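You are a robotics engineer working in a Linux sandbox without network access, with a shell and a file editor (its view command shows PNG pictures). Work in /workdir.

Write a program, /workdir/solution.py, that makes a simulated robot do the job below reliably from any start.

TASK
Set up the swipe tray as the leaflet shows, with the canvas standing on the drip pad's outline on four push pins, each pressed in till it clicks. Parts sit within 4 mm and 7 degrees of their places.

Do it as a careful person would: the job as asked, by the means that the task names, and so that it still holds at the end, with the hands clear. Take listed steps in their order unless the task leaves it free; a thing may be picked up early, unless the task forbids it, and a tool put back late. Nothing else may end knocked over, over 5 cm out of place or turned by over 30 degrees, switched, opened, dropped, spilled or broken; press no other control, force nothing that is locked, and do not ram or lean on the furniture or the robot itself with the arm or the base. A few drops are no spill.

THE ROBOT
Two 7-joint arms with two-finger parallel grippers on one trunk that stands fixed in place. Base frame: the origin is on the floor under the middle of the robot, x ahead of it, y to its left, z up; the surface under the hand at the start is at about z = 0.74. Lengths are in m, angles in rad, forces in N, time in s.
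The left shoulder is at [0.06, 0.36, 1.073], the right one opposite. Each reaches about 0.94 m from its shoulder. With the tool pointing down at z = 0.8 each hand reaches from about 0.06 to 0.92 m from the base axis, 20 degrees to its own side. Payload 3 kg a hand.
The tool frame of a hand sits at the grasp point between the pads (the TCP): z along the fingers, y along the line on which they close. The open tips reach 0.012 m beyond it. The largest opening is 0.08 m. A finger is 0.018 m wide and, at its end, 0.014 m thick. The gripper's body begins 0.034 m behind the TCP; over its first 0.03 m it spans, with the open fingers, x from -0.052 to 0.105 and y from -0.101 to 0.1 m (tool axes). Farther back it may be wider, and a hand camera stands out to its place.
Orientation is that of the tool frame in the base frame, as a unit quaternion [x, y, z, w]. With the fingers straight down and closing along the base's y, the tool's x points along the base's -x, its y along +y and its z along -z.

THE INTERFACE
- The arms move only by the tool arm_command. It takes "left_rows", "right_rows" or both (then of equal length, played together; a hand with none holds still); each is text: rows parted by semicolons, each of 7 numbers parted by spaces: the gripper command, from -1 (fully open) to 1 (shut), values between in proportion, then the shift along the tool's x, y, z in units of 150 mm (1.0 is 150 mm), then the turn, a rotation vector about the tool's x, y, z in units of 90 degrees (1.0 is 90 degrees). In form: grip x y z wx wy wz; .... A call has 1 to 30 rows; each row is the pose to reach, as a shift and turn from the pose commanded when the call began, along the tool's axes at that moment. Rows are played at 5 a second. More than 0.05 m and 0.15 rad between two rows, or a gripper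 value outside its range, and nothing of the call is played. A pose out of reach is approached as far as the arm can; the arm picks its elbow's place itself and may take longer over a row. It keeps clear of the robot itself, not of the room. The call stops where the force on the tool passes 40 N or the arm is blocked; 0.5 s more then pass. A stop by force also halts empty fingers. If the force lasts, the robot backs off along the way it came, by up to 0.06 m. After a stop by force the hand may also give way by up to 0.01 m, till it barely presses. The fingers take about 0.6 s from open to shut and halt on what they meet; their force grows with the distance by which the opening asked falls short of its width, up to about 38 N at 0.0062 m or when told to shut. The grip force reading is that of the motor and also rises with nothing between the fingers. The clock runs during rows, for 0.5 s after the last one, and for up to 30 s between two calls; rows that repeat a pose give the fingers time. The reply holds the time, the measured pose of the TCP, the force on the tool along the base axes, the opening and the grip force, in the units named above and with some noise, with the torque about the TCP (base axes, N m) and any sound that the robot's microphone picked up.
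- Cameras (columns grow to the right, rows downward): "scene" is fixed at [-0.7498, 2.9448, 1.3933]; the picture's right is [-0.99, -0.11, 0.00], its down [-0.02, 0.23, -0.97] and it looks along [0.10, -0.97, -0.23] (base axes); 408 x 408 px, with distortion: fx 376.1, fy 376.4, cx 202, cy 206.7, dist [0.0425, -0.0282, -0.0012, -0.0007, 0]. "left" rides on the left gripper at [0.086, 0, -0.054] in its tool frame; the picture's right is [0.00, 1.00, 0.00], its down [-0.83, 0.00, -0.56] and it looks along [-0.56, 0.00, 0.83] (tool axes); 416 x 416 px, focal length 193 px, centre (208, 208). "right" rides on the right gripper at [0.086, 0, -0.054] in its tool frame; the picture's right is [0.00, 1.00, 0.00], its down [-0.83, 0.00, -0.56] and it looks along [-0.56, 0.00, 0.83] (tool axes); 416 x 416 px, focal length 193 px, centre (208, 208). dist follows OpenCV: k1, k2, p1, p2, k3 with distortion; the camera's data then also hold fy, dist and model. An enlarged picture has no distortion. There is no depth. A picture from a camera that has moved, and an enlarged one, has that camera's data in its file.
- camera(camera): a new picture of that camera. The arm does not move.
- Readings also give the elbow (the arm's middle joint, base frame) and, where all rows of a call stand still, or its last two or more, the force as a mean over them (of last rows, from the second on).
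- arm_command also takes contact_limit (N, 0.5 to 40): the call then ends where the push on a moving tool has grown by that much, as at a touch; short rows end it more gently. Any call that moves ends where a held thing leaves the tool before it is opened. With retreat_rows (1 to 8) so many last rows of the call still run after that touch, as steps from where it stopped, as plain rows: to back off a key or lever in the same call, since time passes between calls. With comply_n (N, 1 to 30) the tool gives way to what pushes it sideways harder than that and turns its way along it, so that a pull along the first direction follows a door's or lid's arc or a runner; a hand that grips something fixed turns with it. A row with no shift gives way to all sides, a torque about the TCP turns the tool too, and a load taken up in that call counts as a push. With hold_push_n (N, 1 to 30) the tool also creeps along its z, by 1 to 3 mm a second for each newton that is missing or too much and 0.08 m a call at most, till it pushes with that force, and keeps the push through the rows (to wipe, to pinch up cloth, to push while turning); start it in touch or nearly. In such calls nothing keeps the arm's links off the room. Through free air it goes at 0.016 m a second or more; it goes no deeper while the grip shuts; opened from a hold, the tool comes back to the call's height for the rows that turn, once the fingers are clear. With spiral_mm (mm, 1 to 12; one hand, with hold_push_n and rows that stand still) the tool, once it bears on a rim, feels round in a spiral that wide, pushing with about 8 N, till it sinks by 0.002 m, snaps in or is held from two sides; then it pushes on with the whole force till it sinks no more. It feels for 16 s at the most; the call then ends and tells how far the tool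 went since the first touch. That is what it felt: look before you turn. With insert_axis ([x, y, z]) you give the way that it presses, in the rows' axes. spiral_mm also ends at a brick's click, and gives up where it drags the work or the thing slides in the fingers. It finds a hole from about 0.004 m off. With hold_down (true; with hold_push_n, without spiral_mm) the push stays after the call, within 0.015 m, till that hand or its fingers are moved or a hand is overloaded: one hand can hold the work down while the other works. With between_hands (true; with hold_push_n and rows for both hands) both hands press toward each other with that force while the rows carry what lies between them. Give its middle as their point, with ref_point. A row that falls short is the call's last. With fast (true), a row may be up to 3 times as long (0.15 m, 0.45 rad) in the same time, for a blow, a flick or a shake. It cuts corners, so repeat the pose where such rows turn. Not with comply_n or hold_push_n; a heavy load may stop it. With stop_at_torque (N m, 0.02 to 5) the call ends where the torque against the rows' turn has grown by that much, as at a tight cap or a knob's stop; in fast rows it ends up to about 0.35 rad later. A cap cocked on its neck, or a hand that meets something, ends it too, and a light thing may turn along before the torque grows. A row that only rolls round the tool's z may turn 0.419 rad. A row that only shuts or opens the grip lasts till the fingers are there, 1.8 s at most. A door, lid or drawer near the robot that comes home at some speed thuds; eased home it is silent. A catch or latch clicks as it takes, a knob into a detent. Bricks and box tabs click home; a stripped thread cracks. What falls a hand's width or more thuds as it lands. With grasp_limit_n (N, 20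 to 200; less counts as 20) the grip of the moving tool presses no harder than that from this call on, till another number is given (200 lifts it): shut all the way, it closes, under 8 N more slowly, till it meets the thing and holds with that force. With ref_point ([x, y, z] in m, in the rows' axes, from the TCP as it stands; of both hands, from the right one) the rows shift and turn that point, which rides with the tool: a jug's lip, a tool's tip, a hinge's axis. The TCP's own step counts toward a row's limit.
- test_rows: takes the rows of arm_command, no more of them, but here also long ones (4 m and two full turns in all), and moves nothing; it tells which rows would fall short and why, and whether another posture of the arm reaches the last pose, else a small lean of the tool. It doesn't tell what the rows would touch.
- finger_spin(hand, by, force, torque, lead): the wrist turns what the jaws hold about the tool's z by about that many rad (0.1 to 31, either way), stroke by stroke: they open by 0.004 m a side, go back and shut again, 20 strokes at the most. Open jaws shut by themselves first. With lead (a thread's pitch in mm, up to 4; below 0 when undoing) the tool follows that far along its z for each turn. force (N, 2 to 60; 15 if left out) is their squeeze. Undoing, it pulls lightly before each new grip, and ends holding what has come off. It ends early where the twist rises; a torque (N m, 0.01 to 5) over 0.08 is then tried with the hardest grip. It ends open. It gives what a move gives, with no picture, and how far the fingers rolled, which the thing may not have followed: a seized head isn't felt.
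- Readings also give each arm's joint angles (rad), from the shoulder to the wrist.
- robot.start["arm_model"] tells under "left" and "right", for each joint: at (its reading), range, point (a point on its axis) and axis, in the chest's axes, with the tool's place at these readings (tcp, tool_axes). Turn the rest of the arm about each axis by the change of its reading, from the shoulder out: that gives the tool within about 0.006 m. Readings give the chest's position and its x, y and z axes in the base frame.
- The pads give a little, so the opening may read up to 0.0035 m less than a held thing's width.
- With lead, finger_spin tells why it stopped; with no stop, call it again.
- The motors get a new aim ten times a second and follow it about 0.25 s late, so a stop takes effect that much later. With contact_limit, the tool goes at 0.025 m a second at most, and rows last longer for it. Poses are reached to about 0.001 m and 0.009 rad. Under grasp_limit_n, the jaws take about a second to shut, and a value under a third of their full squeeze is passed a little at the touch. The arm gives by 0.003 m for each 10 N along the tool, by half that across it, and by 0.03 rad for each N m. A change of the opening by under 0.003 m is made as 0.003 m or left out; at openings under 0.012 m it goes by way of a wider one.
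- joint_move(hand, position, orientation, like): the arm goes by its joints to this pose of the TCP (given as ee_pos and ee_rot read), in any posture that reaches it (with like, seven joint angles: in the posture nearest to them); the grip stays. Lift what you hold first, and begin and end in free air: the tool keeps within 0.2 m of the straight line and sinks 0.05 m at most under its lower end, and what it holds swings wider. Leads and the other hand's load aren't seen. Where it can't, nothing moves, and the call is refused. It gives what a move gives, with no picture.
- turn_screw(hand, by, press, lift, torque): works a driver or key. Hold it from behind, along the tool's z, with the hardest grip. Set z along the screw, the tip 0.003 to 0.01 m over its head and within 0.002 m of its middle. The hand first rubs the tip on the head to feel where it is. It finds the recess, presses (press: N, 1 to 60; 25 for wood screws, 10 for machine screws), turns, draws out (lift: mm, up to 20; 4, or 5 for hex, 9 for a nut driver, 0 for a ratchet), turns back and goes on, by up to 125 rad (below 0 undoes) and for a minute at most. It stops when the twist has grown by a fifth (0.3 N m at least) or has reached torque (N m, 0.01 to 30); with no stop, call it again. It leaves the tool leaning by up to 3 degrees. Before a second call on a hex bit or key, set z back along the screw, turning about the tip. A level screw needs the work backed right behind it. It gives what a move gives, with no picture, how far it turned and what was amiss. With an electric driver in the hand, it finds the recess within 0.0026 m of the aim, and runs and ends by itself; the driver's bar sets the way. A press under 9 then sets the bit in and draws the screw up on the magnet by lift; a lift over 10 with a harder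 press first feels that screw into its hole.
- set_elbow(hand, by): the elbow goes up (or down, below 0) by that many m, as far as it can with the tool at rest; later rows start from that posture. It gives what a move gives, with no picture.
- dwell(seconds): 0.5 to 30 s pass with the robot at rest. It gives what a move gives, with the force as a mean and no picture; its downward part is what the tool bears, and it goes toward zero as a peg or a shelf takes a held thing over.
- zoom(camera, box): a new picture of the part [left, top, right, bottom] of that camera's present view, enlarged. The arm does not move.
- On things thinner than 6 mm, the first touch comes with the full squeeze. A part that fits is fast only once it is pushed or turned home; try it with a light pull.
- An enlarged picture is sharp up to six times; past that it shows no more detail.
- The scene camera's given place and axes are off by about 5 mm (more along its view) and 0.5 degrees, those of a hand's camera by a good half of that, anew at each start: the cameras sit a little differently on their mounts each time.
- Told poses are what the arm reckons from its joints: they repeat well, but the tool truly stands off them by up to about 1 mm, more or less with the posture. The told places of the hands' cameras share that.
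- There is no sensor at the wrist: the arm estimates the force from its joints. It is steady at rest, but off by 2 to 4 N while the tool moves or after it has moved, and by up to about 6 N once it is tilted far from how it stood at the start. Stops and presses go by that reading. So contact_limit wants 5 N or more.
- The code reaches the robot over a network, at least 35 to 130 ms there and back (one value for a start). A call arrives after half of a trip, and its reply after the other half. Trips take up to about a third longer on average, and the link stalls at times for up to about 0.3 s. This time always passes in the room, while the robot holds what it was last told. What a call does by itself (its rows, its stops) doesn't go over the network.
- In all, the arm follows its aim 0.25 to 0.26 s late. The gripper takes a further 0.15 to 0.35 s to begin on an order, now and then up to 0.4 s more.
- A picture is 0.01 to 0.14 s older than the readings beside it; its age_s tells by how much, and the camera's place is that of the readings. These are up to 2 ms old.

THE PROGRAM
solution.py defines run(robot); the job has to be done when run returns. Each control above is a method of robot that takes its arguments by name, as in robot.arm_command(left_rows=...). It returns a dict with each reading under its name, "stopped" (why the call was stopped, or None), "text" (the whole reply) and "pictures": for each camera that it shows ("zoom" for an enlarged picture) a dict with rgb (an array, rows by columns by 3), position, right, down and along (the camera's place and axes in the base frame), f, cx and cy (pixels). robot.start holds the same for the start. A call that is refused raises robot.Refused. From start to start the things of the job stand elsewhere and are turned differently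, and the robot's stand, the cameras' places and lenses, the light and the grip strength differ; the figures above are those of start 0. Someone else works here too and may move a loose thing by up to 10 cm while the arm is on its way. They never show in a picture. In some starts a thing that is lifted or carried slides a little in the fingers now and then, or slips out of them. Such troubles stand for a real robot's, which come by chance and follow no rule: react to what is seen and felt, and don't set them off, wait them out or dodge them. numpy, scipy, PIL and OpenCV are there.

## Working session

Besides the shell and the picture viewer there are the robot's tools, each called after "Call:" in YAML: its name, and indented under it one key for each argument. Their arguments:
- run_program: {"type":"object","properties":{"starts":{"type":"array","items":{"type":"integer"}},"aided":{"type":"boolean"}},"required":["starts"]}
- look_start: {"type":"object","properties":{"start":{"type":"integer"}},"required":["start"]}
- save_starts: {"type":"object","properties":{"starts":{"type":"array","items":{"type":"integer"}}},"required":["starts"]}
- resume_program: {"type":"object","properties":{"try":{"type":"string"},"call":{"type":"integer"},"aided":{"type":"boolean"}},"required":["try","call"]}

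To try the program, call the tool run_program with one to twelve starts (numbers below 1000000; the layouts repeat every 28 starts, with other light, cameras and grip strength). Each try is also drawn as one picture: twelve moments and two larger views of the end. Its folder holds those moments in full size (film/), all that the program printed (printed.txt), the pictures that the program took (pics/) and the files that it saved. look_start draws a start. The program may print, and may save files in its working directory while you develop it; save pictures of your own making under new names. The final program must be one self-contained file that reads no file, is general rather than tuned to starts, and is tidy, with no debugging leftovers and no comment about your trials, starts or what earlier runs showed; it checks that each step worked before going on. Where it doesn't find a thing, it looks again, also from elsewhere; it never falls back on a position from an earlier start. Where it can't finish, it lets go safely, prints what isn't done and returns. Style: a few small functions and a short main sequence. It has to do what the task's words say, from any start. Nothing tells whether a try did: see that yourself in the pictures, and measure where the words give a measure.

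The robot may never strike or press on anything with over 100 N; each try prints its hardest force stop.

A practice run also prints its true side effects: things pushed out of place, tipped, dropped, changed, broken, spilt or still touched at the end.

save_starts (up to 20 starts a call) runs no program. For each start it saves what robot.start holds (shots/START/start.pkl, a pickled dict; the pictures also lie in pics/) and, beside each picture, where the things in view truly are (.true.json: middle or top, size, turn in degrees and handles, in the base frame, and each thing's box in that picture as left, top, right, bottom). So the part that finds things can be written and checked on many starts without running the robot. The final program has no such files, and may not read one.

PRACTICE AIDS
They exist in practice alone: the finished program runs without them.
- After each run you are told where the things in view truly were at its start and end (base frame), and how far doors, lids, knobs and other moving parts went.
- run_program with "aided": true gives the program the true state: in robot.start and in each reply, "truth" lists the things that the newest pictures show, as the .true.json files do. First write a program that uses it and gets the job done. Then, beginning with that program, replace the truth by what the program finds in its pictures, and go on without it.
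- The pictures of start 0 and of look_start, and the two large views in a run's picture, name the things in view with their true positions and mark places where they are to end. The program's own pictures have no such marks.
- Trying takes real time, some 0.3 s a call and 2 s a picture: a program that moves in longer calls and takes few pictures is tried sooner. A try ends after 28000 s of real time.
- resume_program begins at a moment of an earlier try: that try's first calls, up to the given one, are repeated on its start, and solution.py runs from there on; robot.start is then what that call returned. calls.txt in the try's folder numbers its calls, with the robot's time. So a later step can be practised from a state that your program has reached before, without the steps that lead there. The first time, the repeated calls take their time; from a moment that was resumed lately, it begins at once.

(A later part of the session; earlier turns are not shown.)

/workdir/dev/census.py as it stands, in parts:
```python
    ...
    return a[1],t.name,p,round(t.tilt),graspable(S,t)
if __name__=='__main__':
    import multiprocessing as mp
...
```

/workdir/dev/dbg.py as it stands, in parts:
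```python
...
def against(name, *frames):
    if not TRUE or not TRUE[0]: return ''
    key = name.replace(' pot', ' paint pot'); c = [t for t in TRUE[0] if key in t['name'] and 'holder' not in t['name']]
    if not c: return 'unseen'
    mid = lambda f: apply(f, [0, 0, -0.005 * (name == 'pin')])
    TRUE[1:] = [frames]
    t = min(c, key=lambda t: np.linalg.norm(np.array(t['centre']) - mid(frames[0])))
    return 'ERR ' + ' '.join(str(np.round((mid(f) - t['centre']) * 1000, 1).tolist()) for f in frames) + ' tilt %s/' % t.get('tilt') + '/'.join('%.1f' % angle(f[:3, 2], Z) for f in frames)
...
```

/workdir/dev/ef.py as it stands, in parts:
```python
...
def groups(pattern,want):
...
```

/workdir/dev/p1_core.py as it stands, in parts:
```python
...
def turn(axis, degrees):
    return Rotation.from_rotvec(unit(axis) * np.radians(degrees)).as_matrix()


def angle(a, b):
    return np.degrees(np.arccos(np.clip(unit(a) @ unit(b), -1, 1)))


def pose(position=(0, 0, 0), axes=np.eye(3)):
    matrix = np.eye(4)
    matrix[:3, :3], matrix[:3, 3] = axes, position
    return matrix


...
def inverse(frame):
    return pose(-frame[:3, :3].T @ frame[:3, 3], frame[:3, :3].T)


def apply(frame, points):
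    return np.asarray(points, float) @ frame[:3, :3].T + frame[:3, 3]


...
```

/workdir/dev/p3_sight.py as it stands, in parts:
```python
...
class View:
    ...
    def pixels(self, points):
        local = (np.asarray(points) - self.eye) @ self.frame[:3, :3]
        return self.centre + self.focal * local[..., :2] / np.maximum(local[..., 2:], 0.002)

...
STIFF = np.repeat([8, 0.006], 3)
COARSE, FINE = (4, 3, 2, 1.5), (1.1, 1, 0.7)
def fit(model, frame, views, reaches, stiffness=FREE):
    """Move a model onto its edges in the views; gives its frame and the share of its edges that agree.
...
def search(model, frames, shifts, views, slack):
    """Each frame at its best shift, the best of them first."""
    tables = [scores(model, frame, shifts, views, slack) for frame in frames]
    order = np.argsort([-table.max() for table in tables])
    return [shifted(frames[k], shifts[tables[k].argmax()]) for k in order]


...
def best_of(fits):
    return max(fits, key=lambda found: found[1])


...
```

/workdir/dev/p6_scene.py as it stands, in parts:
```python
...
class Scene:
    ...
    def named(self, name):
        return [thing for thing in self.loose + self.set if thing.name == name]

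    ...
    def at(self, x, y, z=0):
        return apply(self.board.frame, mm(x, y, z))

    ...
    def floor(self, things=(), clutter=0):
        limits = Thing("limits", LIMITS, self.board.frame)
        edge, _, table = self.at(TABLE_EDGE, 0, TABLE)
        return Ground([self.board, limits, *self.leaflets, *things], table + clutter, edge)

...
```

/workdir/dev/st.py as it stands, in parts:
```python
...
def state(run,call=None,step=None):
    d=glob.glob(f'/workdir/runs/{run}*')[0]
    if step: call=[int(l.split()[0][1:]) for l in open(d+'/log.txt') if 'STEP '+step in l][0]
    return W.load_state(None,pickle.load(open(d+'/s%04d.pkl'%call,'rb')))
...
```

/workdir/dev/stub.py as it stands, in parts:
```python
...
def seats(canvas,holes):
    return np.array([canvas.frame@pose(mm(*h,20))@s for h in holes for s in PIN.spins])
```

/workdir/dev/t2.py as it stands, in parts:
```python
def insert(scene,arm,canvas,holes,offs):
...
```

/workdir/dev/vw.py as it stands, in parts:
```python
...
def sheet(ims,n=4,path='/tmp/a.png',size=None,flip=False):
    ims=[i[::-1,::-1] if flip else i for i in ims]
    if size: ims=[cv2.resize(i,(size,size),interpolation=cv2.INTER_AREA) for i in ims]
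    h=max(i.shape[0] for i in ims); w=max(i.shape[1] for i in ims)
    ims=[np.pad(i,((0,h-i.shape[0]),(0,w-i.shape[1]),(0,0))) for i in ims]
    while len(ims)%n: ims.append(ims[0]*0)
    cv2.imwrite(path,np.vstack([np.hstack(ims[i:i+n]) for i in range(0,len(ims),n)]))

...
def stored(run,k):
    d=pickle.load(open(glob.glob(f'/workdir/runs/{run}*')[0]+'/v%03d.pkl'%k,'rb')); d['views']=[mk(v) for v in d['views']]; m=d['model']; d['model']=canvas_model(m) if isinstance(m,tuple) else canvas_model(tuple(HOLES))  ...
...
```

```bash
cd /workdir && cp -r dev dev_bak_033 && grep -h "inspect card\|inspect stylus" runs/033*/log.txt | cut -c1-230 | head -70; ls runs | tail -12
```

```text
c556 inspect card [668.6 -299.6 787.7 | tilt 0.6 dir 6.4 yaw 0.3] 0.5874 [-0.2, 0.5, -0.0] [0.59, 0.34, 0.32, 0.27, 0.32, 0.24, 0.29] ERR [1.6, 0.4, 0.7] [1.8, -0.2, 0.7] tilt 3/0.6/0.0 #118
c576 inspect card [477.7 121.6 791.6 | tilt 1.1 dir -72.0 yaw 90.4] 0.668 [0.1, -1.0, 0.0] [0.67, 0.41, 0.42, 0.42, 0.4, 0.35, 0.3, 0.66, 0.67] ERR [-0.3, -0.4, 0.6] [-0.4, 0.6, 0.6] tilt 1/1.1/0.2 #122
c581 inspect stylus [666.1 -396.1 814.7 | tilt 1.5 dir -148.1 yaw 0.2] 0.6264 [-1.0, 0.0, 0.0] [0.63] ERR [2.1, -0.1, 0.7] [3.1, -0.2, 0.7] tilt 1/1.5/0.0 #123
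c602 inspect stylus [477.8 -191.0 817.9 | tilt 3.0 dir 89.8 yaw 157.5] 0.6233 [-1.0, 3.3, -1.1] [0.38] ERR [-0.2, -0.0, -0.1] [0.8, -3.3, 1.0] tilt 3/3.0/0.2 #127
c645 inspect card [478.0 121.7 791.6 | tilt 0.8 dir -78.0 yaw 90.5] 0.6649 [-0.1, 0.2, -0.0] [0.66, 0.42, 0.43, 0.38, 0.44, 0.33, 0.31, 0.66, 0.66] ERR [0.0, -0.3, 0.6] [0.1, -0.5, 0.6] tilt 1/0.8/1.1 #138
c650 inspect stylus [477.8 -191.1 817.5 | tilt 2.9 dir 87.1 yaw -12.6] 0.6085 [-0.3, 0.1, -0.5] [0.37] ERR [-0.2, -0.1, -0.5] [0.1, -0.1, -0.1] tilt 3/2.9/3.0 #139
c633 inspect card [717.9 -349.9 787.4 | tilt 1.3 dir -3.8 yaw 0.0] 0.6536 [0.0, 0.3, 0.3] [0.65, 0.33, 0.34, 0.29, 0.34, 0.26, 0.33] ERR [0.9, 0.1, 0.4] [0.9, -0.2, 0.1] tilt 3/1.3/0.0 #132
c653 inspect card [529.3 74.2 790.1 | tilt 4.8 dir 97.4 yaw -89.9] 0.5495 [1.0, 1.9, -1.4] [0.26, 0.38, 0.39, 0.33, 0.28, 0.23, 0.21, 0.26, 0.26] ERR [0.3, -0.8, -0.9] [-0.7, -2.7, 0.5] tilt 4/4.8/0.3 #136
c658 inspect stylus [715.5 -446.6 814.1 | tilt 1.2 dir -138.5 yaw 0.0] 0.6031 [-0.5, -0.4, -0.1] [0.6] ERR [0.5, -0.6, 0.1] [1.0, -0.2, 0.1] tilt 1/1.2/0.0 #137
c679 inspect stylus [528.5 -243.9 817.8 | tilt 2.9 dir -0.2 yaw 0.0] 0.5175 [0.8, -0.5, -0.7] [0.52] ERR [-1.5, 0.1, -0.2] [-2.3, 0.6, 0.5] tilt 3/2.9/0.4 #141
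c722 inspect card [527.6 71.7 791.0 | tilt 1.2 dir -90.3 yaw -90.0] 0.4842 [-1.6, -2.4, 0.9] [0.48, 0.47, 0.46, 0.45, 0.4, 0.42, 0.27, 0.48, 0.48] ERR [-1.4, -3.3, 0.0] [0.2, -0.9, -0.9] tilt 4/1.2/4.8 #152
c727 inspect stylus [528.5 -243.9 817.8 | tilt 2.8 dir -2.4 yaw 0.0] 0.5162 [0.1, 0.1, -0.0] [0.52] ERR [-1.5, 0.1, -0.2] [-1.6, 0.0, -0.2] tilt 3/2.8/2.9 #153
c595 inspect card [618.3 -199.8 787.5 | tilt 1.0 dir -10.1 yaw 0.4] 0.6232 [0.0, 0.1, -0.1] [0.62, 0.38, 0.34, 0.29, 0.36, 0.27, 0.3] ERR [1.3, 0.2, 0.5] [1.3, 0.1, 0.6] tilt 3/1.0/0.0 #119
c616 inspect card [427.8 223.7 791.4 | tilt 1.8 dir 89.2 yaw -90.2] 0.6238 [0.3, 0.3, -0.5] [0.62, 0.47, 0.48, 0.37, 0.37, 0.33, 0.26, 0.62, 0.62] ERR [-0.2, -0.3, 0.4] [-0.5, -0.6, 0.9] tilt 2/1.8/0.1 #123
c621 inspect stylus [616.1 -296.2 814.3 | tilt 1.7 dir -127.1 yaw 0.1] 0.6335 [-0.4, -0.3, -0.2] [0.63] ERR [1.1, -0.2, 0.3] [1.5, 0.1, 0.6] tilt 1/1.7/0.0 #124
c642 inspect stylus [428.2 -91.8 818.4 | tilt 2.1 dir 104.1 yaw 0.1] 0.5425 [0.5, 1.6, -0.4] [0.54] ERR [0.2, 0.2, 0.4] [-0.3, -1.5, 0.8] tilt 3/2.1/0.0 #128
c685 inspect card [427.6 223.5 791.5 | tilt 1.8 dir 92.8 yaw 89.8] 0.6461 [-0.1, -0.1, 0.1] [0.65, 0.42, 0.51, 0.31, 0.28, 0.33, 0.21, 0.65, 0.65] ERR [-0.4, -0.5, 0.5] [-0.3, -0.4, 0.4] tilt 2/1.8/1.8 #139
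c690 inspect stylus [428.1 -91.9 818.4 | tilt 1.9 dir 109.5 yaw 0.1] 0.5281 [-0.1, -0.0, 0.1] [0.53] ERR [0.1, 0.1, 0.4] [0.2, 0.1, 0.4] tilt 3/1.9/2.1 #140
c525 inspect card [667.6 -299.6 787.8 | tilt 2.1 dir -8.3 yaw 0.2] 0.6364 [0.1, 0.1, 0.4] [0.64, 0.33, 0.41, 0.32, 0.39, 0.26, 0.33] ERR [0.6, 0.4, 0.8] [0.5, 0.3, 0.4] tilt 3/2.1/0.0 #108
c546 inspect card [476.9 123.1 791.1 | tilt 0.1 dir 89.9 yaw 90.5] 0.5481 [-0.1, -0.3, -0.6] [0.55, 0.38, 0.41, 0.36, 0.39, 0.33, 0.31, 0.54, 0.55] ERR [-0.1, 0.1, 0.1] [-0.0, 0.4, 0.7] tilt 0/0.1/0.3 #112
c551 inspect stylus [664.9 -395.8 814.5 | tilt 1.5 dir -143.2 yaw 0.0] 0.6865 [-0.7, -0.1, 0.1] [0.69] ERR [0.9, 0.2, 0.5] [1.6, 0.3, 0.4] tilt 1/1.5/0.0 #113
c572 inspect stylus [478.0 -194.2 818.1 | tilt 2.2 dir -71.0 yaw 0.1] 0.5867 [-0.1, -1.5, -1.5] [0.59] ERR [-0.0, 0.8, 0.1] [0.1, 2.3, 1.5] tilt 2/2.2/0.1 #117
c615 inspect card [476.7 123.5 791.1 | tilt 0.7 dir 84.6 yaw 90.3] 0.5738 [0.1, 0.3, -0.1] [0.57, 0.37, 0.42, 0.37, 0.39, 0.34, 0.3, 0.57, 0.57] ERR [-0.3, 0.5, 0.1] [-0.4, 0.2, 0.1] tilt 1/0.7/0.1 #128
c620 inspect stylus [478.1 -194.4 818.2 | tilt 1.9 dir -71.2 yaw 0.1] 0.5992 [0.2, -0.3, 0.1] [0.6] ERR [0.1, 0.6, 0.2] [-0.2, 0.9, 0.1] tilt 2/1.9/2.2 #129
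c688 inspect card [668.5 -249.6 787.8 | tilt 1.0 dir -5.9 yaw 0.3] 0.6388 [-0.2, -0.0, 0.2] [0.64, 0.36, 0.34, 0.29, 0.34, 0.26, 0.34] ERR [1.5, 0.4, 0.8] [1.6, 0.4, 0.6] tilt 3/1.0/0.0 #143
c709 inspect card [477.3 173.1 791.3 | tilt 0.9 dir 96.6 yaw 90.7] 0.6221 [0.6, 0.2, -0.3] [0.62, 0.4, 0.44, 0.39, 0.42, 0.36, 0.29, 0.62, 0.62] ERR [0.3, 0.1, 0.3] [-0.4, -0.1, 0.5] tilt 1/0.9/0.1 #147
c714 inspect stylus [666.0 -346.0 814.6 | tilt 1.8 dir -147.7 yaw 0.1] 0.5923 [-0.9, -0.4, 0.0] [0.59] ERR [2.0, -0.0, 0.6] [2.9, 0.4, 0.6] tilt 1/1.8/0.0 #148
c735 inspect stylus [478.9 -143.4 818.3 | tilt 1.5 dir 6.0 yaw 0.2] 0.5014 [0.8, 0.5, -0.7] [0.5] ERR [-0.1, -0.4, 0.3] [-0.9, -0.9, 1.0] tilt 2/1.5/0.0 #152
c778 inspect card [477.4 172.7 791.4 | tilt 0.2 dir -58.9 yaw 90.6] 0.5903 [0.0, -0.4, 0.1] [0.59, 0.42, 0.44, 0.37, 0.44, 0.35, 0.32, 0.59, 0.59] ERR [0.4, 0.7, 0.4] [0.3, 1.1, 0.3] tilt 0/0.2/0.9 #163
c783 inspect stylus [479.0 -143.4 818.3 | tilt 2.0 dir 4.5 yaw 0.1] 0.5009 [0.1, -0.1, 0.0] [0.5] ERR [-0.0, -0.4, 0.3] [-0.1, -0.4, 0.3] tilt 2/2.0/1.5 #164
c543 inspect card [667.8 -198.8 787.8 | tilt 1.0 dir -11.2 yaw 0.3] 0.6004 [-0.1, 0.3, 0.3] [0.6, 0.4, 0.41, 0.31, 0.39, 0.3, 0.37] ERR [0.8, 1.2, 0.8] [0.9, 0.8, 0.6] tilt 3/1.0/0.0 #115
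c563 inspect card [476.9 224.6 791.1 | tilt 2.6 dir 92.5 yaw 90.3] 0.5727 [-0.1, 1.3, -0.9] [0.23, 0.31, 0.34, 0.31, 0.35, 0.24, 0.25, 0.23, 0.23] ERR [-1.1, 0.6, 0.1] [-1.0, -0.8, 1.0] tilt 3/2.6/0.1 #119
c568 inspect stylus [665.2 -295.2 814.6 | tilt 1.8 dir -153.8 yaw 0.1] 0.5967 [-1.0, -0.0, -0.0] [0.6] ERR [1.2, 0.8, 0.6] [2.2, 0.8, 0.6] tilt 1/1.8/0.0 #120
c589 inspect stylus [478.7 -92.7 818.3 | tilt 2.3 dir -0.6 yaw 0.2] 0.5649 [1.7, 0.5, -0.0] [0.56] ERR [-1.3, 0.3, 0.3] [-3.0, -0.3, 0.4] tilt 3/2.3/0.1 #124
c632 inspect card [461.7 214.3 786.5 | tilt 24.4 dir 41.1 yaw 90.4] 0.6222 [-15.3, -10.2, -4.6] [0.24, 0.19, 0.23, 0.28, 0.21, 0.22, 0.21, 0.23, 0.24] ERR [-16.3, -9.7, -4.5] [-1.1, 0.5, 0.1] tilt 3/24.4/2.6 #135
c642 inspect card [476.9 224.8 791.0 | tilt 3.1 dir 82.0 yaw 90.3] 0.5355 [1.5, 4.5, -1.1] [0.36, 0.29, 0.27, 0.27, 0.27, 0.21, 0.28, 0.36, 0.36] ERR [-1.1, -0.2, -0.0] [-2.5, -4.7, 1.1] tilt 3/3.1/24.4 #136
c647 inspect stylus [478.5 -92.9 818.4 | tilt 1.7 dir -7.6 yaw 0.1] 0.5337 [0.2, -0.2, 0.1] [0.53] ERR [-1.5, 0.1, 0.4] [-1.7, 0.2, 0.3] tilt 3/1.7/2.3 #137
c690 inspect card [461.7 215.0 786.8 | tilt 24.4 dir 41.4 yaw 90.3] 0.6298 [-15.1, -10.0, -4.2] [0.24, 0.31, 0.32, 0.29, 0.33, 0.27, 0.24, 0.24, 0.24] ERR [-16.3, -10.0, -4.2] [-1.2, -0.0, -0.0] tilt 3/24.4/3.1 #148
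c701 inspect card [477.8 225.1 791.9 | tilt 4.5 dir 92.1 yaw 90.2] 0.5518 [1.2, 10.1, -0.4] [0.28, 0.28, 0.33, 0.24, 0.17, 0.24, 0.28, 0.28] ERR [-0.2, 0.1, 0.9] [-1.4, -10.0, 1.2] tilt 4/4.5/24.4 #149
c706 inspect stylus [478.6 -92.8 818.3 | tilt 2.0 dir -7.7 yaw 0.1] 0.561 [-0.0, -0.0, -0.1] [0.56] ERR [-1.4, 0.2, 0.3] [-1.4, 0.2, 0.4] tilt 3/2.0/1.7 #150
c749 inspect card [461.5 216.3 786.8 | tilt 24.3 dir 39.1 yaw 90.2] 0.621 [-16.5, -8.6, -5.0] [0.44, 0.36, 0.36, 0.35, 0.42, 0.33, 0.32, 0.44, 0.44] ERR [-16.5, -8.7, -4.2] [0.0, -0.1, 0.9] tilt 4/24.3/4.5 #161
c760 inspect card [470.9 222.7 791.5 | tilt 1.6 dir -91.0 yaw 90.2] 0.4779 [-5.8, 6.6, 0.7] [0.22, 0.2, 0.48, 0.4, 0.36, 0.18, 0.3, 0.22, 0.22] ERR [-7.1, -2.3, 0.5] [-1.3, -8.8, -0.2] tilt 4/1.6/24.3 #162
c785 inspect card [477.4 225.2 791.8 | tilt 4.2 dir 87.0 yaw 90.1] 0.6507 [0.5, 1.9, 0.4] [0.3, 0.23, 0.23, 0.2, 0.27, 0.22, 0.22, 0.31, 0.3] ERR [-0.6, 0.2, 0.8] [-1.1, -1.7, 0.4] tilt 4/4.2/0.0 #167
c790 inspect stylus [478.6 -93.0 818.4 | tilt 1.8 dir -6.1 yaw 0.1] 0.5285 [-0.0, -0.1, 0.0] [0.53] ERR [-1.4, -0.0, 0.4] [-1.4, 0.1, 0.3] tilt 3/1.8/2.0 #168
c608 inspect card [766.5 -200.1 787.0 | tilt 2.1 dir -5.3 yaw -0.1] 0.6837 [0.5, 0.7, 0.1] [0.68, 0.39, 0.38, 0.32, 0.38, 0.31, 0.3] ERR [-0.5, -0.1, -0.0] [-1.0, -0.9, -0.1] tilt 3/2.1/0.0 #122
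c629 inspect card [576.2 222.2 791.0 | tilt 0.9 dir -92.5 yaw 89.6] 0.6399 [-0.3, -0.2, -0.1] [0.64, 0.49, 0.52, 0.45, 0.41, 0.37, 0.36, 0.64, 0.64] ERR [-0.8, -0.8, -0.0] [-0.5, -0.6, 0.1] tilt 1/0.9/0.1 #126
c634 inspect stylus [763.7 -296.4 813.8 | tilt 1.4 dir -140.4 yaw -0.1] 0.6368 [-0.1, 0.5, -0.2] [0.64] ERR [-0.3, -0.4, -0.2] [-0.1, -0.8, -0.1] tilt 1/1.4/0.0 #127
c655 inspect stylus [576.9 -93.1 817.7 | tilt 2.2 dir 21.5 yaw -0.1] 0.537 [0.7, 0.1, -0.5] [0.54] ERR [-2.1, -0.1, -0.3] [-2.8, -0.2, 0.2] tilt 2/2.2/0.1 #131
c698 inspect card [576.5 222.2 790.9 | tilt 0.4 dir -119.8 yaw 89.9] 0.6118 [-0.1, 0.3, -0.1] [0.61, 0.47, 0.47, 0.45, 0.42, 0.38, 0.37, 0.61, 0.61] ERR [-0.5, -0.8, -0.1] [-0.4, -1.1, -0.0] tilt 0/0.4/0.9 #142
c703 inspect stylus [576.7 -93.1 817.8 | tilt 2.0 dir 25.7 yaw -0.2] 0.5262 [0.2, 0.2, 0.1] [0.53] ERR [-2.3, -0.1, -0.2] [-2.5, -0.4, -0.3] tilt 2/2.0/2.2 #143
c534 inspect card [567.0 -199.9 787.5 | tilt 1.8 dir -8.8 yaw 0.2] 0.6322 [0.3, 0.2, 0.4] [0.63, 0.34, 0.32, 0.28, 0.34, 0.24, 0.29] ERR [-0.0, 0.1, 0.5] [-0.3, -0.1, 0.0] tilt 3/1.8/0.0 #110
c555 inspect card [376.2 222.3 790.8 | tilt 0.3 dir -69.2 yaw -90.0] 0.611 [0.4, -0.6, -0.8] [0.61, 0.51, 0.59, 0.49, 0.5, 0.43, 0.44, 0.61, 0.61] ERR [0.2, -0.7, -0.2] [-0.3, -0.1, 0.5] tilt 1/0.3/0.2 #114
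c560 inspect stylus [564.3 -296.0 814.0 | tilt 1.6 dir -143.6 yaw 0.0] 0.6479 [-0.5, 0.1, -0.1] [0.65] ERR [0.3, -0.0, -0.0] [0.8, -0.1, 0.0] tilt 1/1.6/0.0 #115
c581 inspect stylus [377.7 -93.0 817.8 | tilt 2.4 dir 35.9 yaw 0.0] 0.5202 [0.7, 0.2, -0.5] [0.52] ERR [-1.3, -1.0, -0.2] [-2.1, -1.2, 0.3] tilt 2/2.4/0.3 #119
c624 inspect card [370.9 222.8 790.8 | tilt 0.2 dir -123.0 yaw 90.1] 0.654 [-5.7, 0.5, -0.0] [0.62, 0.55, 0.65, 0.49, 0.49, 0.47, 0.43, 0.62, 0.62] ERR [-5.1, -0.2, -0.2] [0.5, -0.7, -0.2] tilt 0/0.2/0.3 #130
c644 inspect card [376.7 222.4 790.7 | tilt 0.5 dir -100.1 yaw -89.5] 0.6246 [0.3, -0.4, -0.7] [0.62, 0.53, 0.61, 0.46, 0.47, 0.42, 0.44, 0.62, 0.62] ERR [-0.3, -0.6, -0.3] [-0.7, -0.2, 0.4] tilt 0/0.5/0.3 #134
c649 inspect stylus [377.0 -92.9 817.8 | tilt 2.4 dir 38.1 yaw -0.1] 0.5104 [-0.2, 0.1, -0.0] [0.51] ERR [-2.0, -0.9, -0.2] [-1.8, -1.0, -0.2] tilt 2/2.4/2.4 #135
c692 inspect card [376.7 222.7 790.8 | tilt 0.4 dir -91.3 yaw -89.5] 0.6324 [0.0, 0.0, 0.0] [0.63, 0.55, 0.6, 0.46, 0.47, 0.43, 0.43, 0.63, 0.63] ERR [-0.3, -0.3, -0.2] [-0.4, -0.3, -0.3] tilt 0/0.4/0.5 #146
c697 inspect stylus [376.9 -92.8 817.8 | tilt 2.1 dir 38.6 yaw -0.1] 0.4749 [0.0, -0.2, 0.0] [0.47] ERR [-2.1, -0.8, -0.2] [-2.1, -0.7, -0.2] tilt 2/2.1/2.4 #147
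032_start78
032_start79
032_start80
032_start82
033_start100
033_start101
033_start102
033_start103
033_start104
033_start105
033_start106
033_start107
```

```bash
cd /workdir && python3 - <<'E'
from dev.st import *
ims=[]
for run,k in (('033_start107',130),('033_start107',146),('033_start105',135),('033_start101',152)):
    d=stored(run,k)
    for v in d['views']:
        ims.append(big(v,d['model'],d['frame'],2,fine=False)[::-1,::-1].copy())
sheet(ims,4,size=480)
E
```

```text
(no output)
```

View /tmp/a.png

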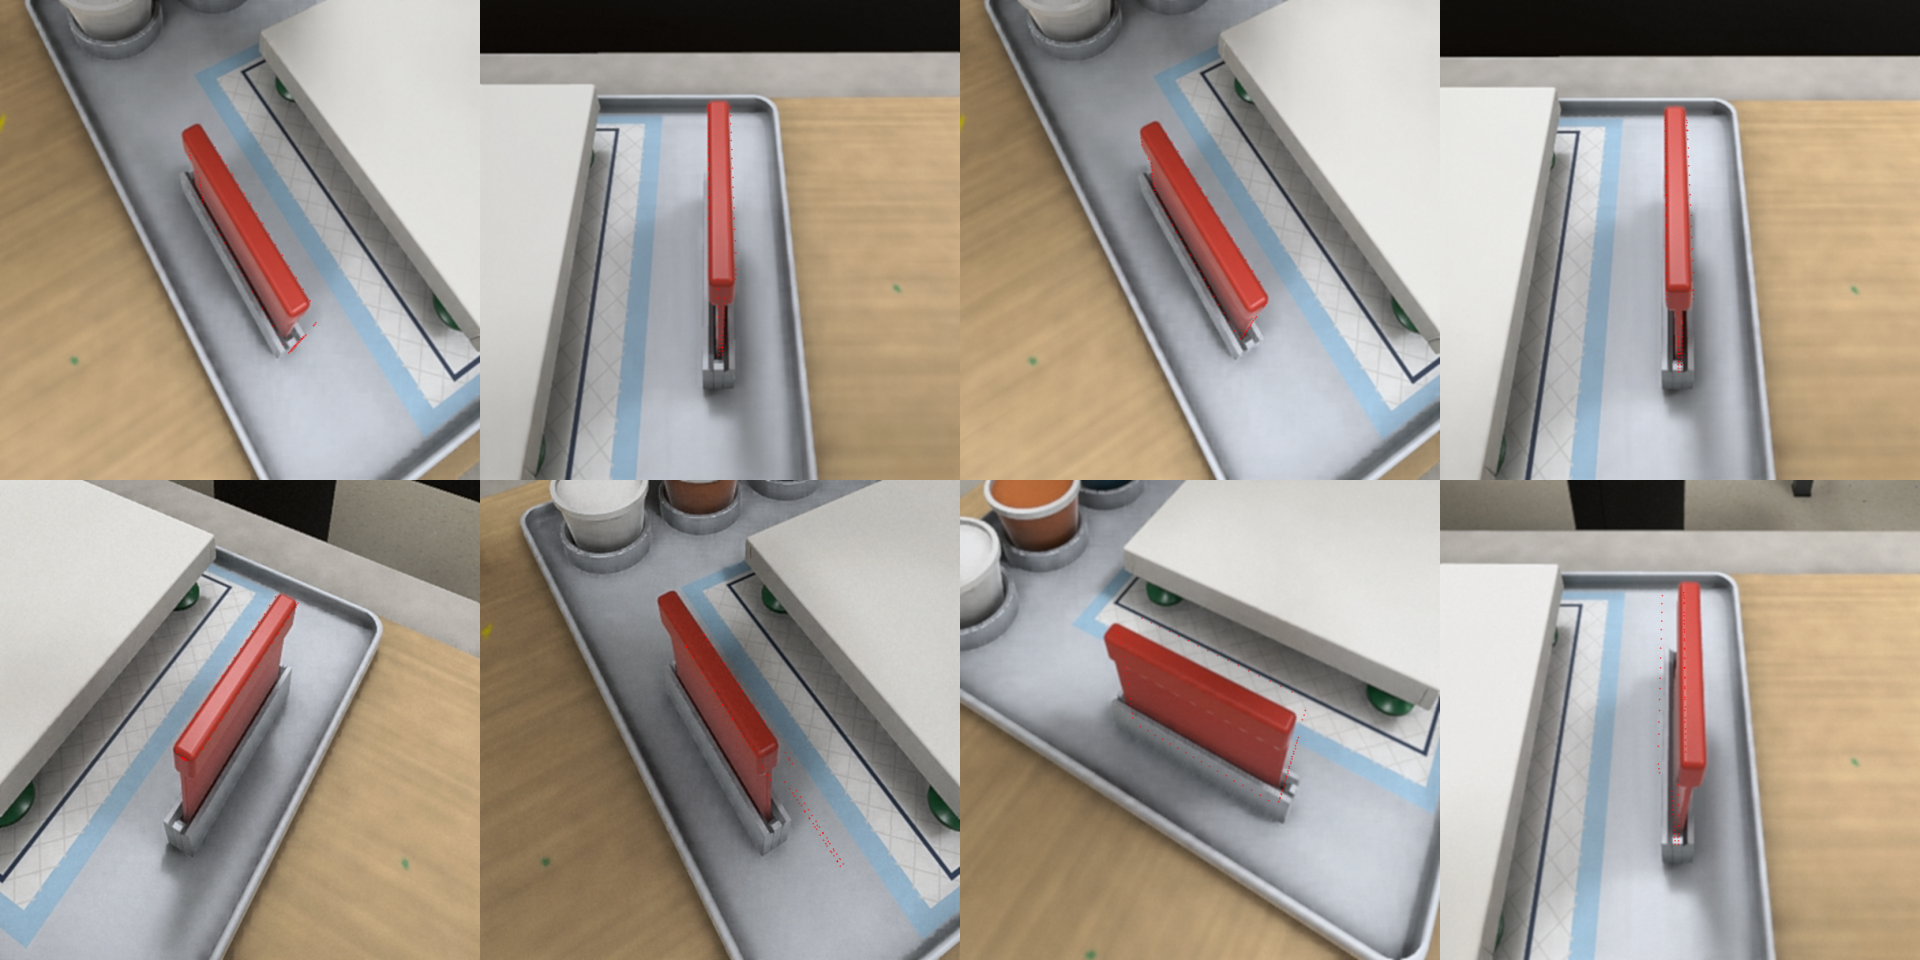

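```bash
cd /workdir && python3 - <<'E'
from dev.st import *
ims=[]
for run,k in (('033_start107',146),('033_start105',135)):
    d=stored(run,k); sc=state(run,step='put_in card')
    for v in d['views']:
        ends=[sc.at(s*38,158,15) for s in (-1,1)]
        e=min(ends,key=lambda p:np.linalg.norm(p-v.eye))
        c=v.pixels(e).astype(int); im=bgr(v)[max(c[1]-40,0):c[1]+40,max(c[0]-40,0):c[0]+40]
        ims.append(cv2.resize(im,None,fx=6,fy=6,interpolation=cv2.INTER_CUBIC)[::-1,::-1].copy())
sheet(ims,4)
E
grep -h "inspect card" runs/0[23]*/log.txt | awk '{print $0}' | grep -o "ERR.*" | wc -l
```

```text
219
```

View /tmp/a.png

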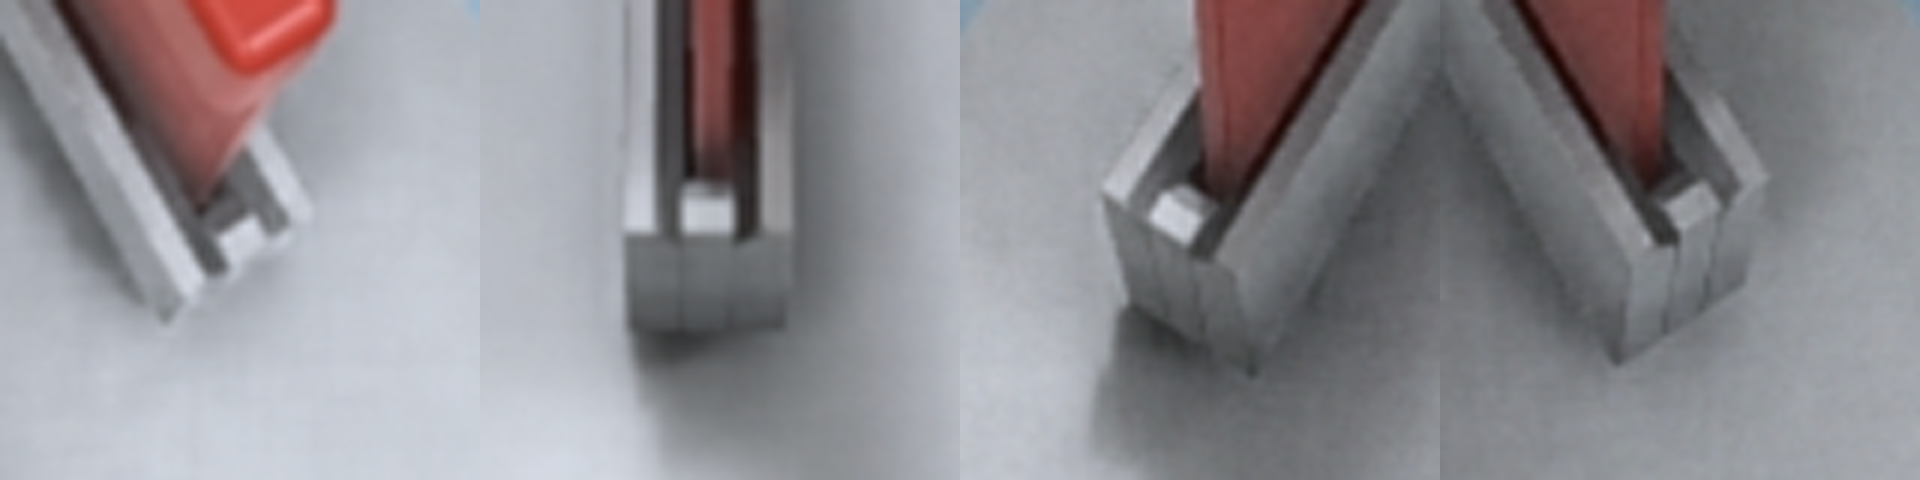

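```bash
cd /workdir && python3 - <<'E'
import glob,re,numpy as np,pickle
from dev.st import *
for f in sorted(glob.glob('runs/0[123]*/log.txt')):
    board=None
    for l in open(f):
        m=re.search(r'board anew \[(\S+) (\S+) (\S+)',l)
        if m: board=np.array(list(map(float,m.groups())))
        m=re.search(r'inspect card \[(\S+) (\S+) (\S+) \| tilt (\S+).*?\] (\S+) .*ERR \[(.*?)\]',l)
        if m and board is not None:
            p=np.array(list(map(float,m.groups()[:3])))-np.array(eval('['+m.group(6)+']'))-board
            if abs(p[1]-158)<12 and (abs(p[0])>2.5 or abs(p[2]-38)>2) or abs(p[0]-190)<10 and abs(p[2]-34)<3 and abs(p[1]+265)>3: print(f[5:-8],np.round(p,1),l.split('ERR')[1].strip()[:80])
E
```

```text
031_start23 [ -2.7 158.3  40.3] [2.4, -0.5, -2.3] [0.1, -0.7, 0.7] tilt 0/0.1/0.1 #136
031_start25 [ -3.1 160.4  40.3] [-0.1, -0.1, 0.3] [0.7, 0.2, -0.7] tilt 4/4.4/4.4 #242
031_start25 [ -3.  160.6  40.2] [0.2, -0.1, -0.0] [-0.2, -0.2, 0.4] tilt 4/4.2/4.4 #254
031_start27 [ -1.4 158.3  40.6] [-0.6, 0.7, 1.1] [-1.0, -0.7, 1.5] tilt 0/0.1/0.2 #157
031_start27 [ -1.3 157.9  40.1] [-0.2, 0.6, 1.8] [0.9, 0.1, -2.1] tilt 0/0.5/0.0 #162
031_start27 [ -1.3 157.9  40.1] [-0.1, -0.6, 1.5] [0.5, 0.1, 1.5] tilt 1/1.7/0.1 #166
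031_start27 [ -0.3 158.9  40.1] [-0.4, -1.0, -1.8] [0.2, -1.0, 1.1] tilt 1/0.7/0.1 #170
032_start38 [ 192.4 -274.5   32.1] [-0.1, 0.4, 1.2] [-1.4, 10.2, 2.1] tilt 5/4.2/0.0 #155
032_start78 [  0.1 157.4  42.2] [-0.5, -0.4, 0.2] [-0.8, 0.9, -0.1] tilt 1/1.5/0.3 #169
032_start78 [ -1.  160.5  42. ] [-0.1, -0.7, 0.6] [0.9, -2.5, -4.0] tilt 3/2.9/0.0 #174
032_start78 [ -1.  159.5  42. ] [-0.2, 1.5, -0.3] [0.5, -1.7, 0.1] tilt 3/0.8/0.2 #178
032_start78 [ -1.  157.5  42. ] [-0.7, -3.1, 0.7] [1.2, 3.7, -0.2] tilt 4/1.4/0.0 #182
032_start82 [ -1.2 159.6  41.2] [0.7, -0.8, -3.0] [0.8, -1.2, 0.4] tilt 1/0.9/0.3 #130
032_start82 [ -1.4 158.6  40.7] [0.9, -0.8, -2.5] [0.9, 0.1, -2.5] tilt 0/0.6/0.9 #258
032_start82 [ -1.5 158.5  40.7] [0.6, 0.4, 1.0] [1.3, -0.6, -2.5] tilt 0/0.4/0.6 #377
032_start82 [  4.6 160.4  34.1] [0.8, 0.2, 0.3] [1.6, -2.4, 3.9] tilt 4/3.5/0.0 #382
032_start82 [  2.6 157.4  34.1] [-2.2, 0.5, 3.5] [-0.3, 0.2, 3.8] tilt 1/0.3/0.3 #386
032_start82 [ -3.2 158.1  40.6] [0.1, 0.1, 1.6] [3.3, -0.1, -3.0] tilt 0/0.3/0.3 #407
032_start82 [ -1.2 159.1  40.6] [0.1, 0.2, 2.4] [0.9, -0.9, 1.2] tilt 1/0.2/0.1 #411
```

```bash
cd /workdir && cat > /tmp/cs1.py <<'E'
import sys; sys.path.insert(0,'/workdir')
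from dev.st import *
import re
def cases(pattern,what):
    for f in sorted(glob.glob(f'/workdir/runs/{pattern}/log.txt')):
        run=f.split('/')[-2]; call=None
        for l in open(f):
            if ' STEP ' in l: call=int(l.split()[0][1:])
            m=re.search(r'inspect (%s) .*#(\d+)'%what,l)
            if m and 'ERR' in l: yield run,call,int(m.group(2)),m.group(1),l
def setup(run,call,k,name):
    d=stored(run,k); sc=state(run,call)
    if not sc.named(name): return None
    th=sc.named(name)[0]; th.frame=d['frames'][1]
    scr=sc.floor([o for o in sc.set if o is not th])
    for v in d['views']: v.screen=scr
    key=name.replace(' pot',' paint pot')
    t=[t for t in d['truth'][0] if key in t['name'] and 'holder' not in t['name']][0]
    return sc,th,d['views'],t
def leaned(model,home,deg):
    foot=pose(model.hull[:,2].min()*Z)
    return [home@foot@pose(axes=turn(a,deg))@inverse(foot) for a in (X,Y,-X,-Y)]
if __name__=='__main__':
  for run,call,k,name,l in cases(sys.argv[1],'card|stylus'):
    s=setup(run,call,k,name)
    if not s: continue
    sc,th,views,t=s; m=th.model
    homes=[sc.board.frame@h for h in m.seats[:1]]
    homes=[h for h in homes if np.linalg.norm(h[:3,3]-t['centre'])<0.008]
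    if not homes: continue
    h=homes[0]; out=[]
    for name2,fits in (('stiff',lambda:[fit(m,h,views,COARSE[2:]+FINE,STIFF)]),('soft',lambda:[fit(m,h,views,COARSE+FINE,STIFF/8)]),
                       ('lean',lambda:[fit(m,g,views,COARSE[2:]+FINE,STIFF) for g in [h]+leaned(m,h,3)])):
        f,a=best_of(fits()); out.append('%s %.2f %4.1f %.1f'%(name2,a,np.linalg.norm(f[:3,3]-t['centre'])*1000,angle(f[:3,2],Z)))
    print(run,k,name,t['tilt'],' | '.join(out),flush=True)
E
time python3 /tmp/cs1.py '033*'
```

```text
033_start100 122 card 1 stiff 0.66  0.8 1.1 | soft 0.67  0.9 1.0 | lean 0.67  1.1 1.1
033_start100 127 stylus 3 stiff 0.38  1.5 1.5 | soft 0.60  0.2 2.9 | lean 0.58  0.4 2.9
033_start100 138 card 1 stiff 0.66  0.7 0.8 | soft 0.67  0.8 0.8 | lean 0.66  0.7 0.8
033_start100 139 stylus 3 stiff 0.37  1.6 1.5 | soft 0.60  0.3 2.9 | lean 0.57  0.6 2.9
033_start101 136 card 4 stiff 0.26  2.1 0.2 | soft 0.54  1.7 3.7 | lean 0.49  1.0 3.4
033_start101 141 stylus 3 stiff 0.52  1.5 2.8 | soft 0.57  1.4 3.3 | lean 0.52  1.5 2.8
033_start101 152 card 4 stiff 0.48  3.6 1.2 | soft 0.54  1.5 3.4 | lean 0.49  1.0 3.4
033_start101 153 stylus 3 stiff 0.51  1.5 2.8 | soft 0.56  1.4 3.2 | lean 0.51  1.5 2.8
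033_start102 123 card 2 stiff 0.63  0.5 1.8 | soft 0.63  1.3 0.6 | lean 0.66  0.7 1.6
033_start102 128 stylus 3 stiff 0.54  0.4 2.0 | soft 0.58  0.8 2.8 | lean 0.54  0.4 2.0
033_start102 139 card 2 stiff 0.65  0.7 1.8 | soft 0.61  1.6 0.6 | lean 0.68  0.9 1.5
033_start102 140 stylus 3 stiff 0.54  0.5 1.8 | soft 0.57  0.7 2.8 | lean 0.54  0.5 1.8
033_start103 112 card 0 stiff 0.54  0.2 0.1 | soft 0.56  0.4 1.5 | lean 0.54  0.2 0.1
033_start103 117 stylus 2 stiff 0.59  0.8 2.2 | soft 0.59  0.7 2.3 | lean 0.59  0.7 2.3
033_start103 128 card 1 stiff 0.57  0.6 0.7 | soft 0.60  1.1 0.9 | lean 0.57  0.6 0.7
033_start103 129 stylus 2 stiff 0.59  0.6 1.8 | soft 0.57  0.8 2.2 | lean 0.59  0.6 1.8
033_start104 147 card 1 stiff 0.62  0.4 0.9 | soft 0.64  0.2 0.9 | lean 0.62  0.4 0.9
033_start104 152 stylus 2 stiff 0.51  0.4 1.5 | soft 0.55  0.4 2.1 | lean 0.53  1.8 1.3
033_start104 163 card 0 stiff 0.59  0.9 0.2 | soft 0.64  0.6 0.4 | lean 0.59  0.9 0.2
033_start104 164 stylus 2 stiff 0.50  0.5 2.0 | soft 0.54  0.3 2.2 | lean 0.54  1.9 1.2
033_start105 119 card 3 stiff 0.23  1.4 0.4 | soft 0.57  1.7 3.6 | lean 0.56  1.5 2.6
033_start105 124 stylus 3 stiff 0.56  1.4 2.3 | soft 0.60  0.9 3.0 | lean 0.58  0.8 2.4
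033_start105 135 card 3 stiff 0.23  1.2 0.1 | soft 0.57  1.4 3.4 | lean 0.58  1.4 2.7
033_start105 136 card 3 stiff 0.36  2.2 0.5 | soft 0.52  1.3 2.8 | lean 0.52  1.1 2.9
033_start105 137 stylus 3 stiff 0.54  1.6 1.8 | soft 0.60  0.8 3.1 | lean 0.58  0.6 2.4
033_start105 148 card 3 stiff 0.24  2.0 0.1 | soft 0.57  1.3 3.8 | lean 0.58  1.2 2.9
033_start105 149 card 4 stiff 0.27  1.8 0.5 | soft 0.52  0.5 3.6 | lean 0.54  1.2 3.4
033_start105 150 stylus 3 stiff 0.56  1.5 2.0 | soft 0.60  0.9 3.2 | lean 0.57  0.7 2.5
033_start105 161 card 4 stiff 0.44  1.8 0.5 | soft 0.55  1.3 4.7 | lean 0.58  1.1 3.8
033_start105 162 card 4 stiff 0.17  2.0 0.3 | soft 0.54  0.5 3.5 | lean 0.54  1.0 3.6
033_start105 167 card 4 stiff 0.31  1.7 0.4 | soft 0.64  0.6 4.4 | lean 0.63  0.9 3.6
033_start105 168 stylus 3 stiff 0.53  1.5 1.8 | soft 0.59  0.7 3.2 | lean 0.58  0.6 2.6
033_start106 126 card 1 stiff 0.64  1.1 1.0 | soft 0.65  1.7 0.5 | lean 0.64  1.1 1.0
033_start106 131 stylus 2 stiff 0.53  2.1 2.2 | soft 0.59  1.4 2.2 | lean 0.59  0.5 2.0
033_start106 142 card 0 stiff 0.62  1.0 0.4 | soft 0.61  1.6 0.2 | lean 0.62  1.0 0.4
033_start106 143 stylus 2 stiff 0.53  2.3 2.0 | soft 0.58  1.4 2.3 | lean 0.59  0.5 2.2
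033_start107 114 card 1 stiff 0.61  0.8 0.3 | soft 0.64  2.0 0.3 | lean 0.61  0.8 0.3
033_start107 119 stylus 2 stiff 0.51  1.7 2.3 | soft 0.56  1.3 2.8 | lean 0.51  0.7 2.2
033_start107 130 card 0 stiff 0.62  0.7 0.1 | soft 0.69  1.7 0.7 | lean 0.64  1.3 2.9
033_start107 134 card 0 stiff 0.62  0.7 0.5 | soft 0.67  1.7 1.3 | lean 0.62  0.7 0.5
033_start107 135 stylus 2 stiff 0.51  2.2 2.4 | soft 0.56  1.3 2.8 | lean 0.53  0.7 2.3
033_start107 146 card 0 stiff 0.63  0.5 0.4 | soft 0.69  1.5 1.5 | lean 0.63  0.5 0.4
033_start107 147 stylus 2 stiff 0.47  2.2 2.1 | soft 0.55  1.3 2.8 | lean 0.54  0.5 2.3
real	0m8.624s
user	0m14.323s
sys	0m0.156s
```

```bash
cd /workdir && cat > /tmp/cs2.py <<'E'
import sys; sys.path.insert(0,'/tmp')
from cs1 import *
import collections
R=collections.defaultdict(list)
for run,call,k,name,l in cases(sys.argv[1],r'\w+ pot|pin|card|stylus'):
    d=stored(run,k); sc=state(run,call)
    if not sc.named(name): continue
    th=min(sc.named(name),key=lambda t:np.linalg.norm(t.place-d['frames'][1][:3,3])); m=th.model; views=d['views']
    scr=sc.floor([o for o in sc.set if o is not th])
    for v in views: v.screen=scr
    key=name.replace(' pot',' paint pot')
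    ts=[t for t in d['truth'][0] if key in t['name'] and 'holder' not in t['name']]
    if not ts: continue
    t=min(ts,key=lambda t:np.linalg.norm(t['centre']-d['frames'][0][:3,3]))
    mid=lambda f: apply(f,[0,0,-0.005*(name=='pin')])
    homes=[sc.board.frame@h for h in (*m.perches,*m.seats)]
    h=min(homes,key=lambda h:np.linalg.norm(mid(h)-t['centre']))
    if np.linalg.norm(mid(h)-t['centre'])>0.005 or t['tilt']>8: continue
    a=fit(m,h,views,COARSE[2:]+FINE,STIFF); b=fit(m,h,views,COARSE+FINE,STIFF/8)
    R[name].append([x for f,g in (a,b,best_of([a,b])) for x in (g,np.linalg.norm(mid(f)-t['centre'])*1000,abs(angle(f[:3,2],Z)-t['tilt']))])
for n,r in R.items():
    r=np.array(r); print(n,len(r)); print('  mean',r.mean(0).round(2)); print('  min',r.min(0).round(2)); print('  max',r.max(0).round(2))
E
time python3 /tmp/cs2.py '033*'
```

```text
white pot 19
  mean [0.63 0.79 0.36 0.48 1.59 2.28 0.63 0.81 0.36]
  min [0.56 0.61 0.14 0.42 0.8  0.22 0.56 0.61 0.14]
  max [0.67 1.12 0.7  0.68 2.32 3.93 0.68 1.12 0.7 ]
copper pot 19
  mean [0.68 0.75 0.44 0.56 1.34 1.15 0.69 0.8  0.43]
  min [0.45 0.35 0.11 0.41 0.53 0.09 0.45 0.39 0.09]
  max [0.75 1.2  1.07 0.73 3.55 3.31 0.75 1.45 1.07]
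teal pot 19
  mean [0.69 0.93 0.36 0.59 1.37 0.9  0.7  1.   0.34]
  min [0.43 0.33 0.14 0.41 0.31 0.07 0.45 0.31 0.09]
  max [0.75 1.71 1.04 0.75 3.13 3.99 0.75 2.57 0.69]
navy pot 19
  mean [0.7  0.84 0.4  0.48 2.63 1.49 0.7  0.89 0.39]
  min [0.65 0.38 0.04 0.3  0.41 0.13 0.66 0.38 0.04]
  max [0.75 1.91 0.79 0.72 4.23 4.24 0.75 1.91 0.79]
umber pot 19
  mean [0.68 0.83 0.45 0.46 2.35 1.33 0.68 0.83 0.46]
  min [0.5  0.31 0.12 0.35 0.93 0.12 0.5  0.31 0.12]
  max [0.75 1.44 1.34 0.73 4.29 3.76 0.75 1.44 1.34]
yellow pot 19
  mean [0.67 0.84 0.31 0.44 2.42 2.13 0.67 0.84 0.31]
  min [0.65 0.41 0.06 0.35 1.04 0.46 0.65 0.41 0.06]
  max [0.7  1.34 0.63 0.5  3.61 4.21 0.7  1.34 0.63]
card 32
  mean [0.52 1.22 1.52 0.63 1.1  0.5  0.64 1.06 0.47]
  min [0.17 0.21 0.04 0.52 0.2  0.01 0.52 0.2  0.01]
  max [0.68 3.57 3.78 0.75 1.97 1.55 0.75 1.97 1.55]
stylus 27
  mean [0.55 1.31 0.6  0.6  0.89 0.35 0.6  0.89 0.35]
  min [0.37 0.29 0.   0.54 0.22 0.04 0.54 0.24 0.04]
  max [0.69 2.29 1.49 0.69 1.51 0.84 0.69 1.51 0.84]
real	0m26.176s
user	0m50.784s
sys	0m0.579s
```

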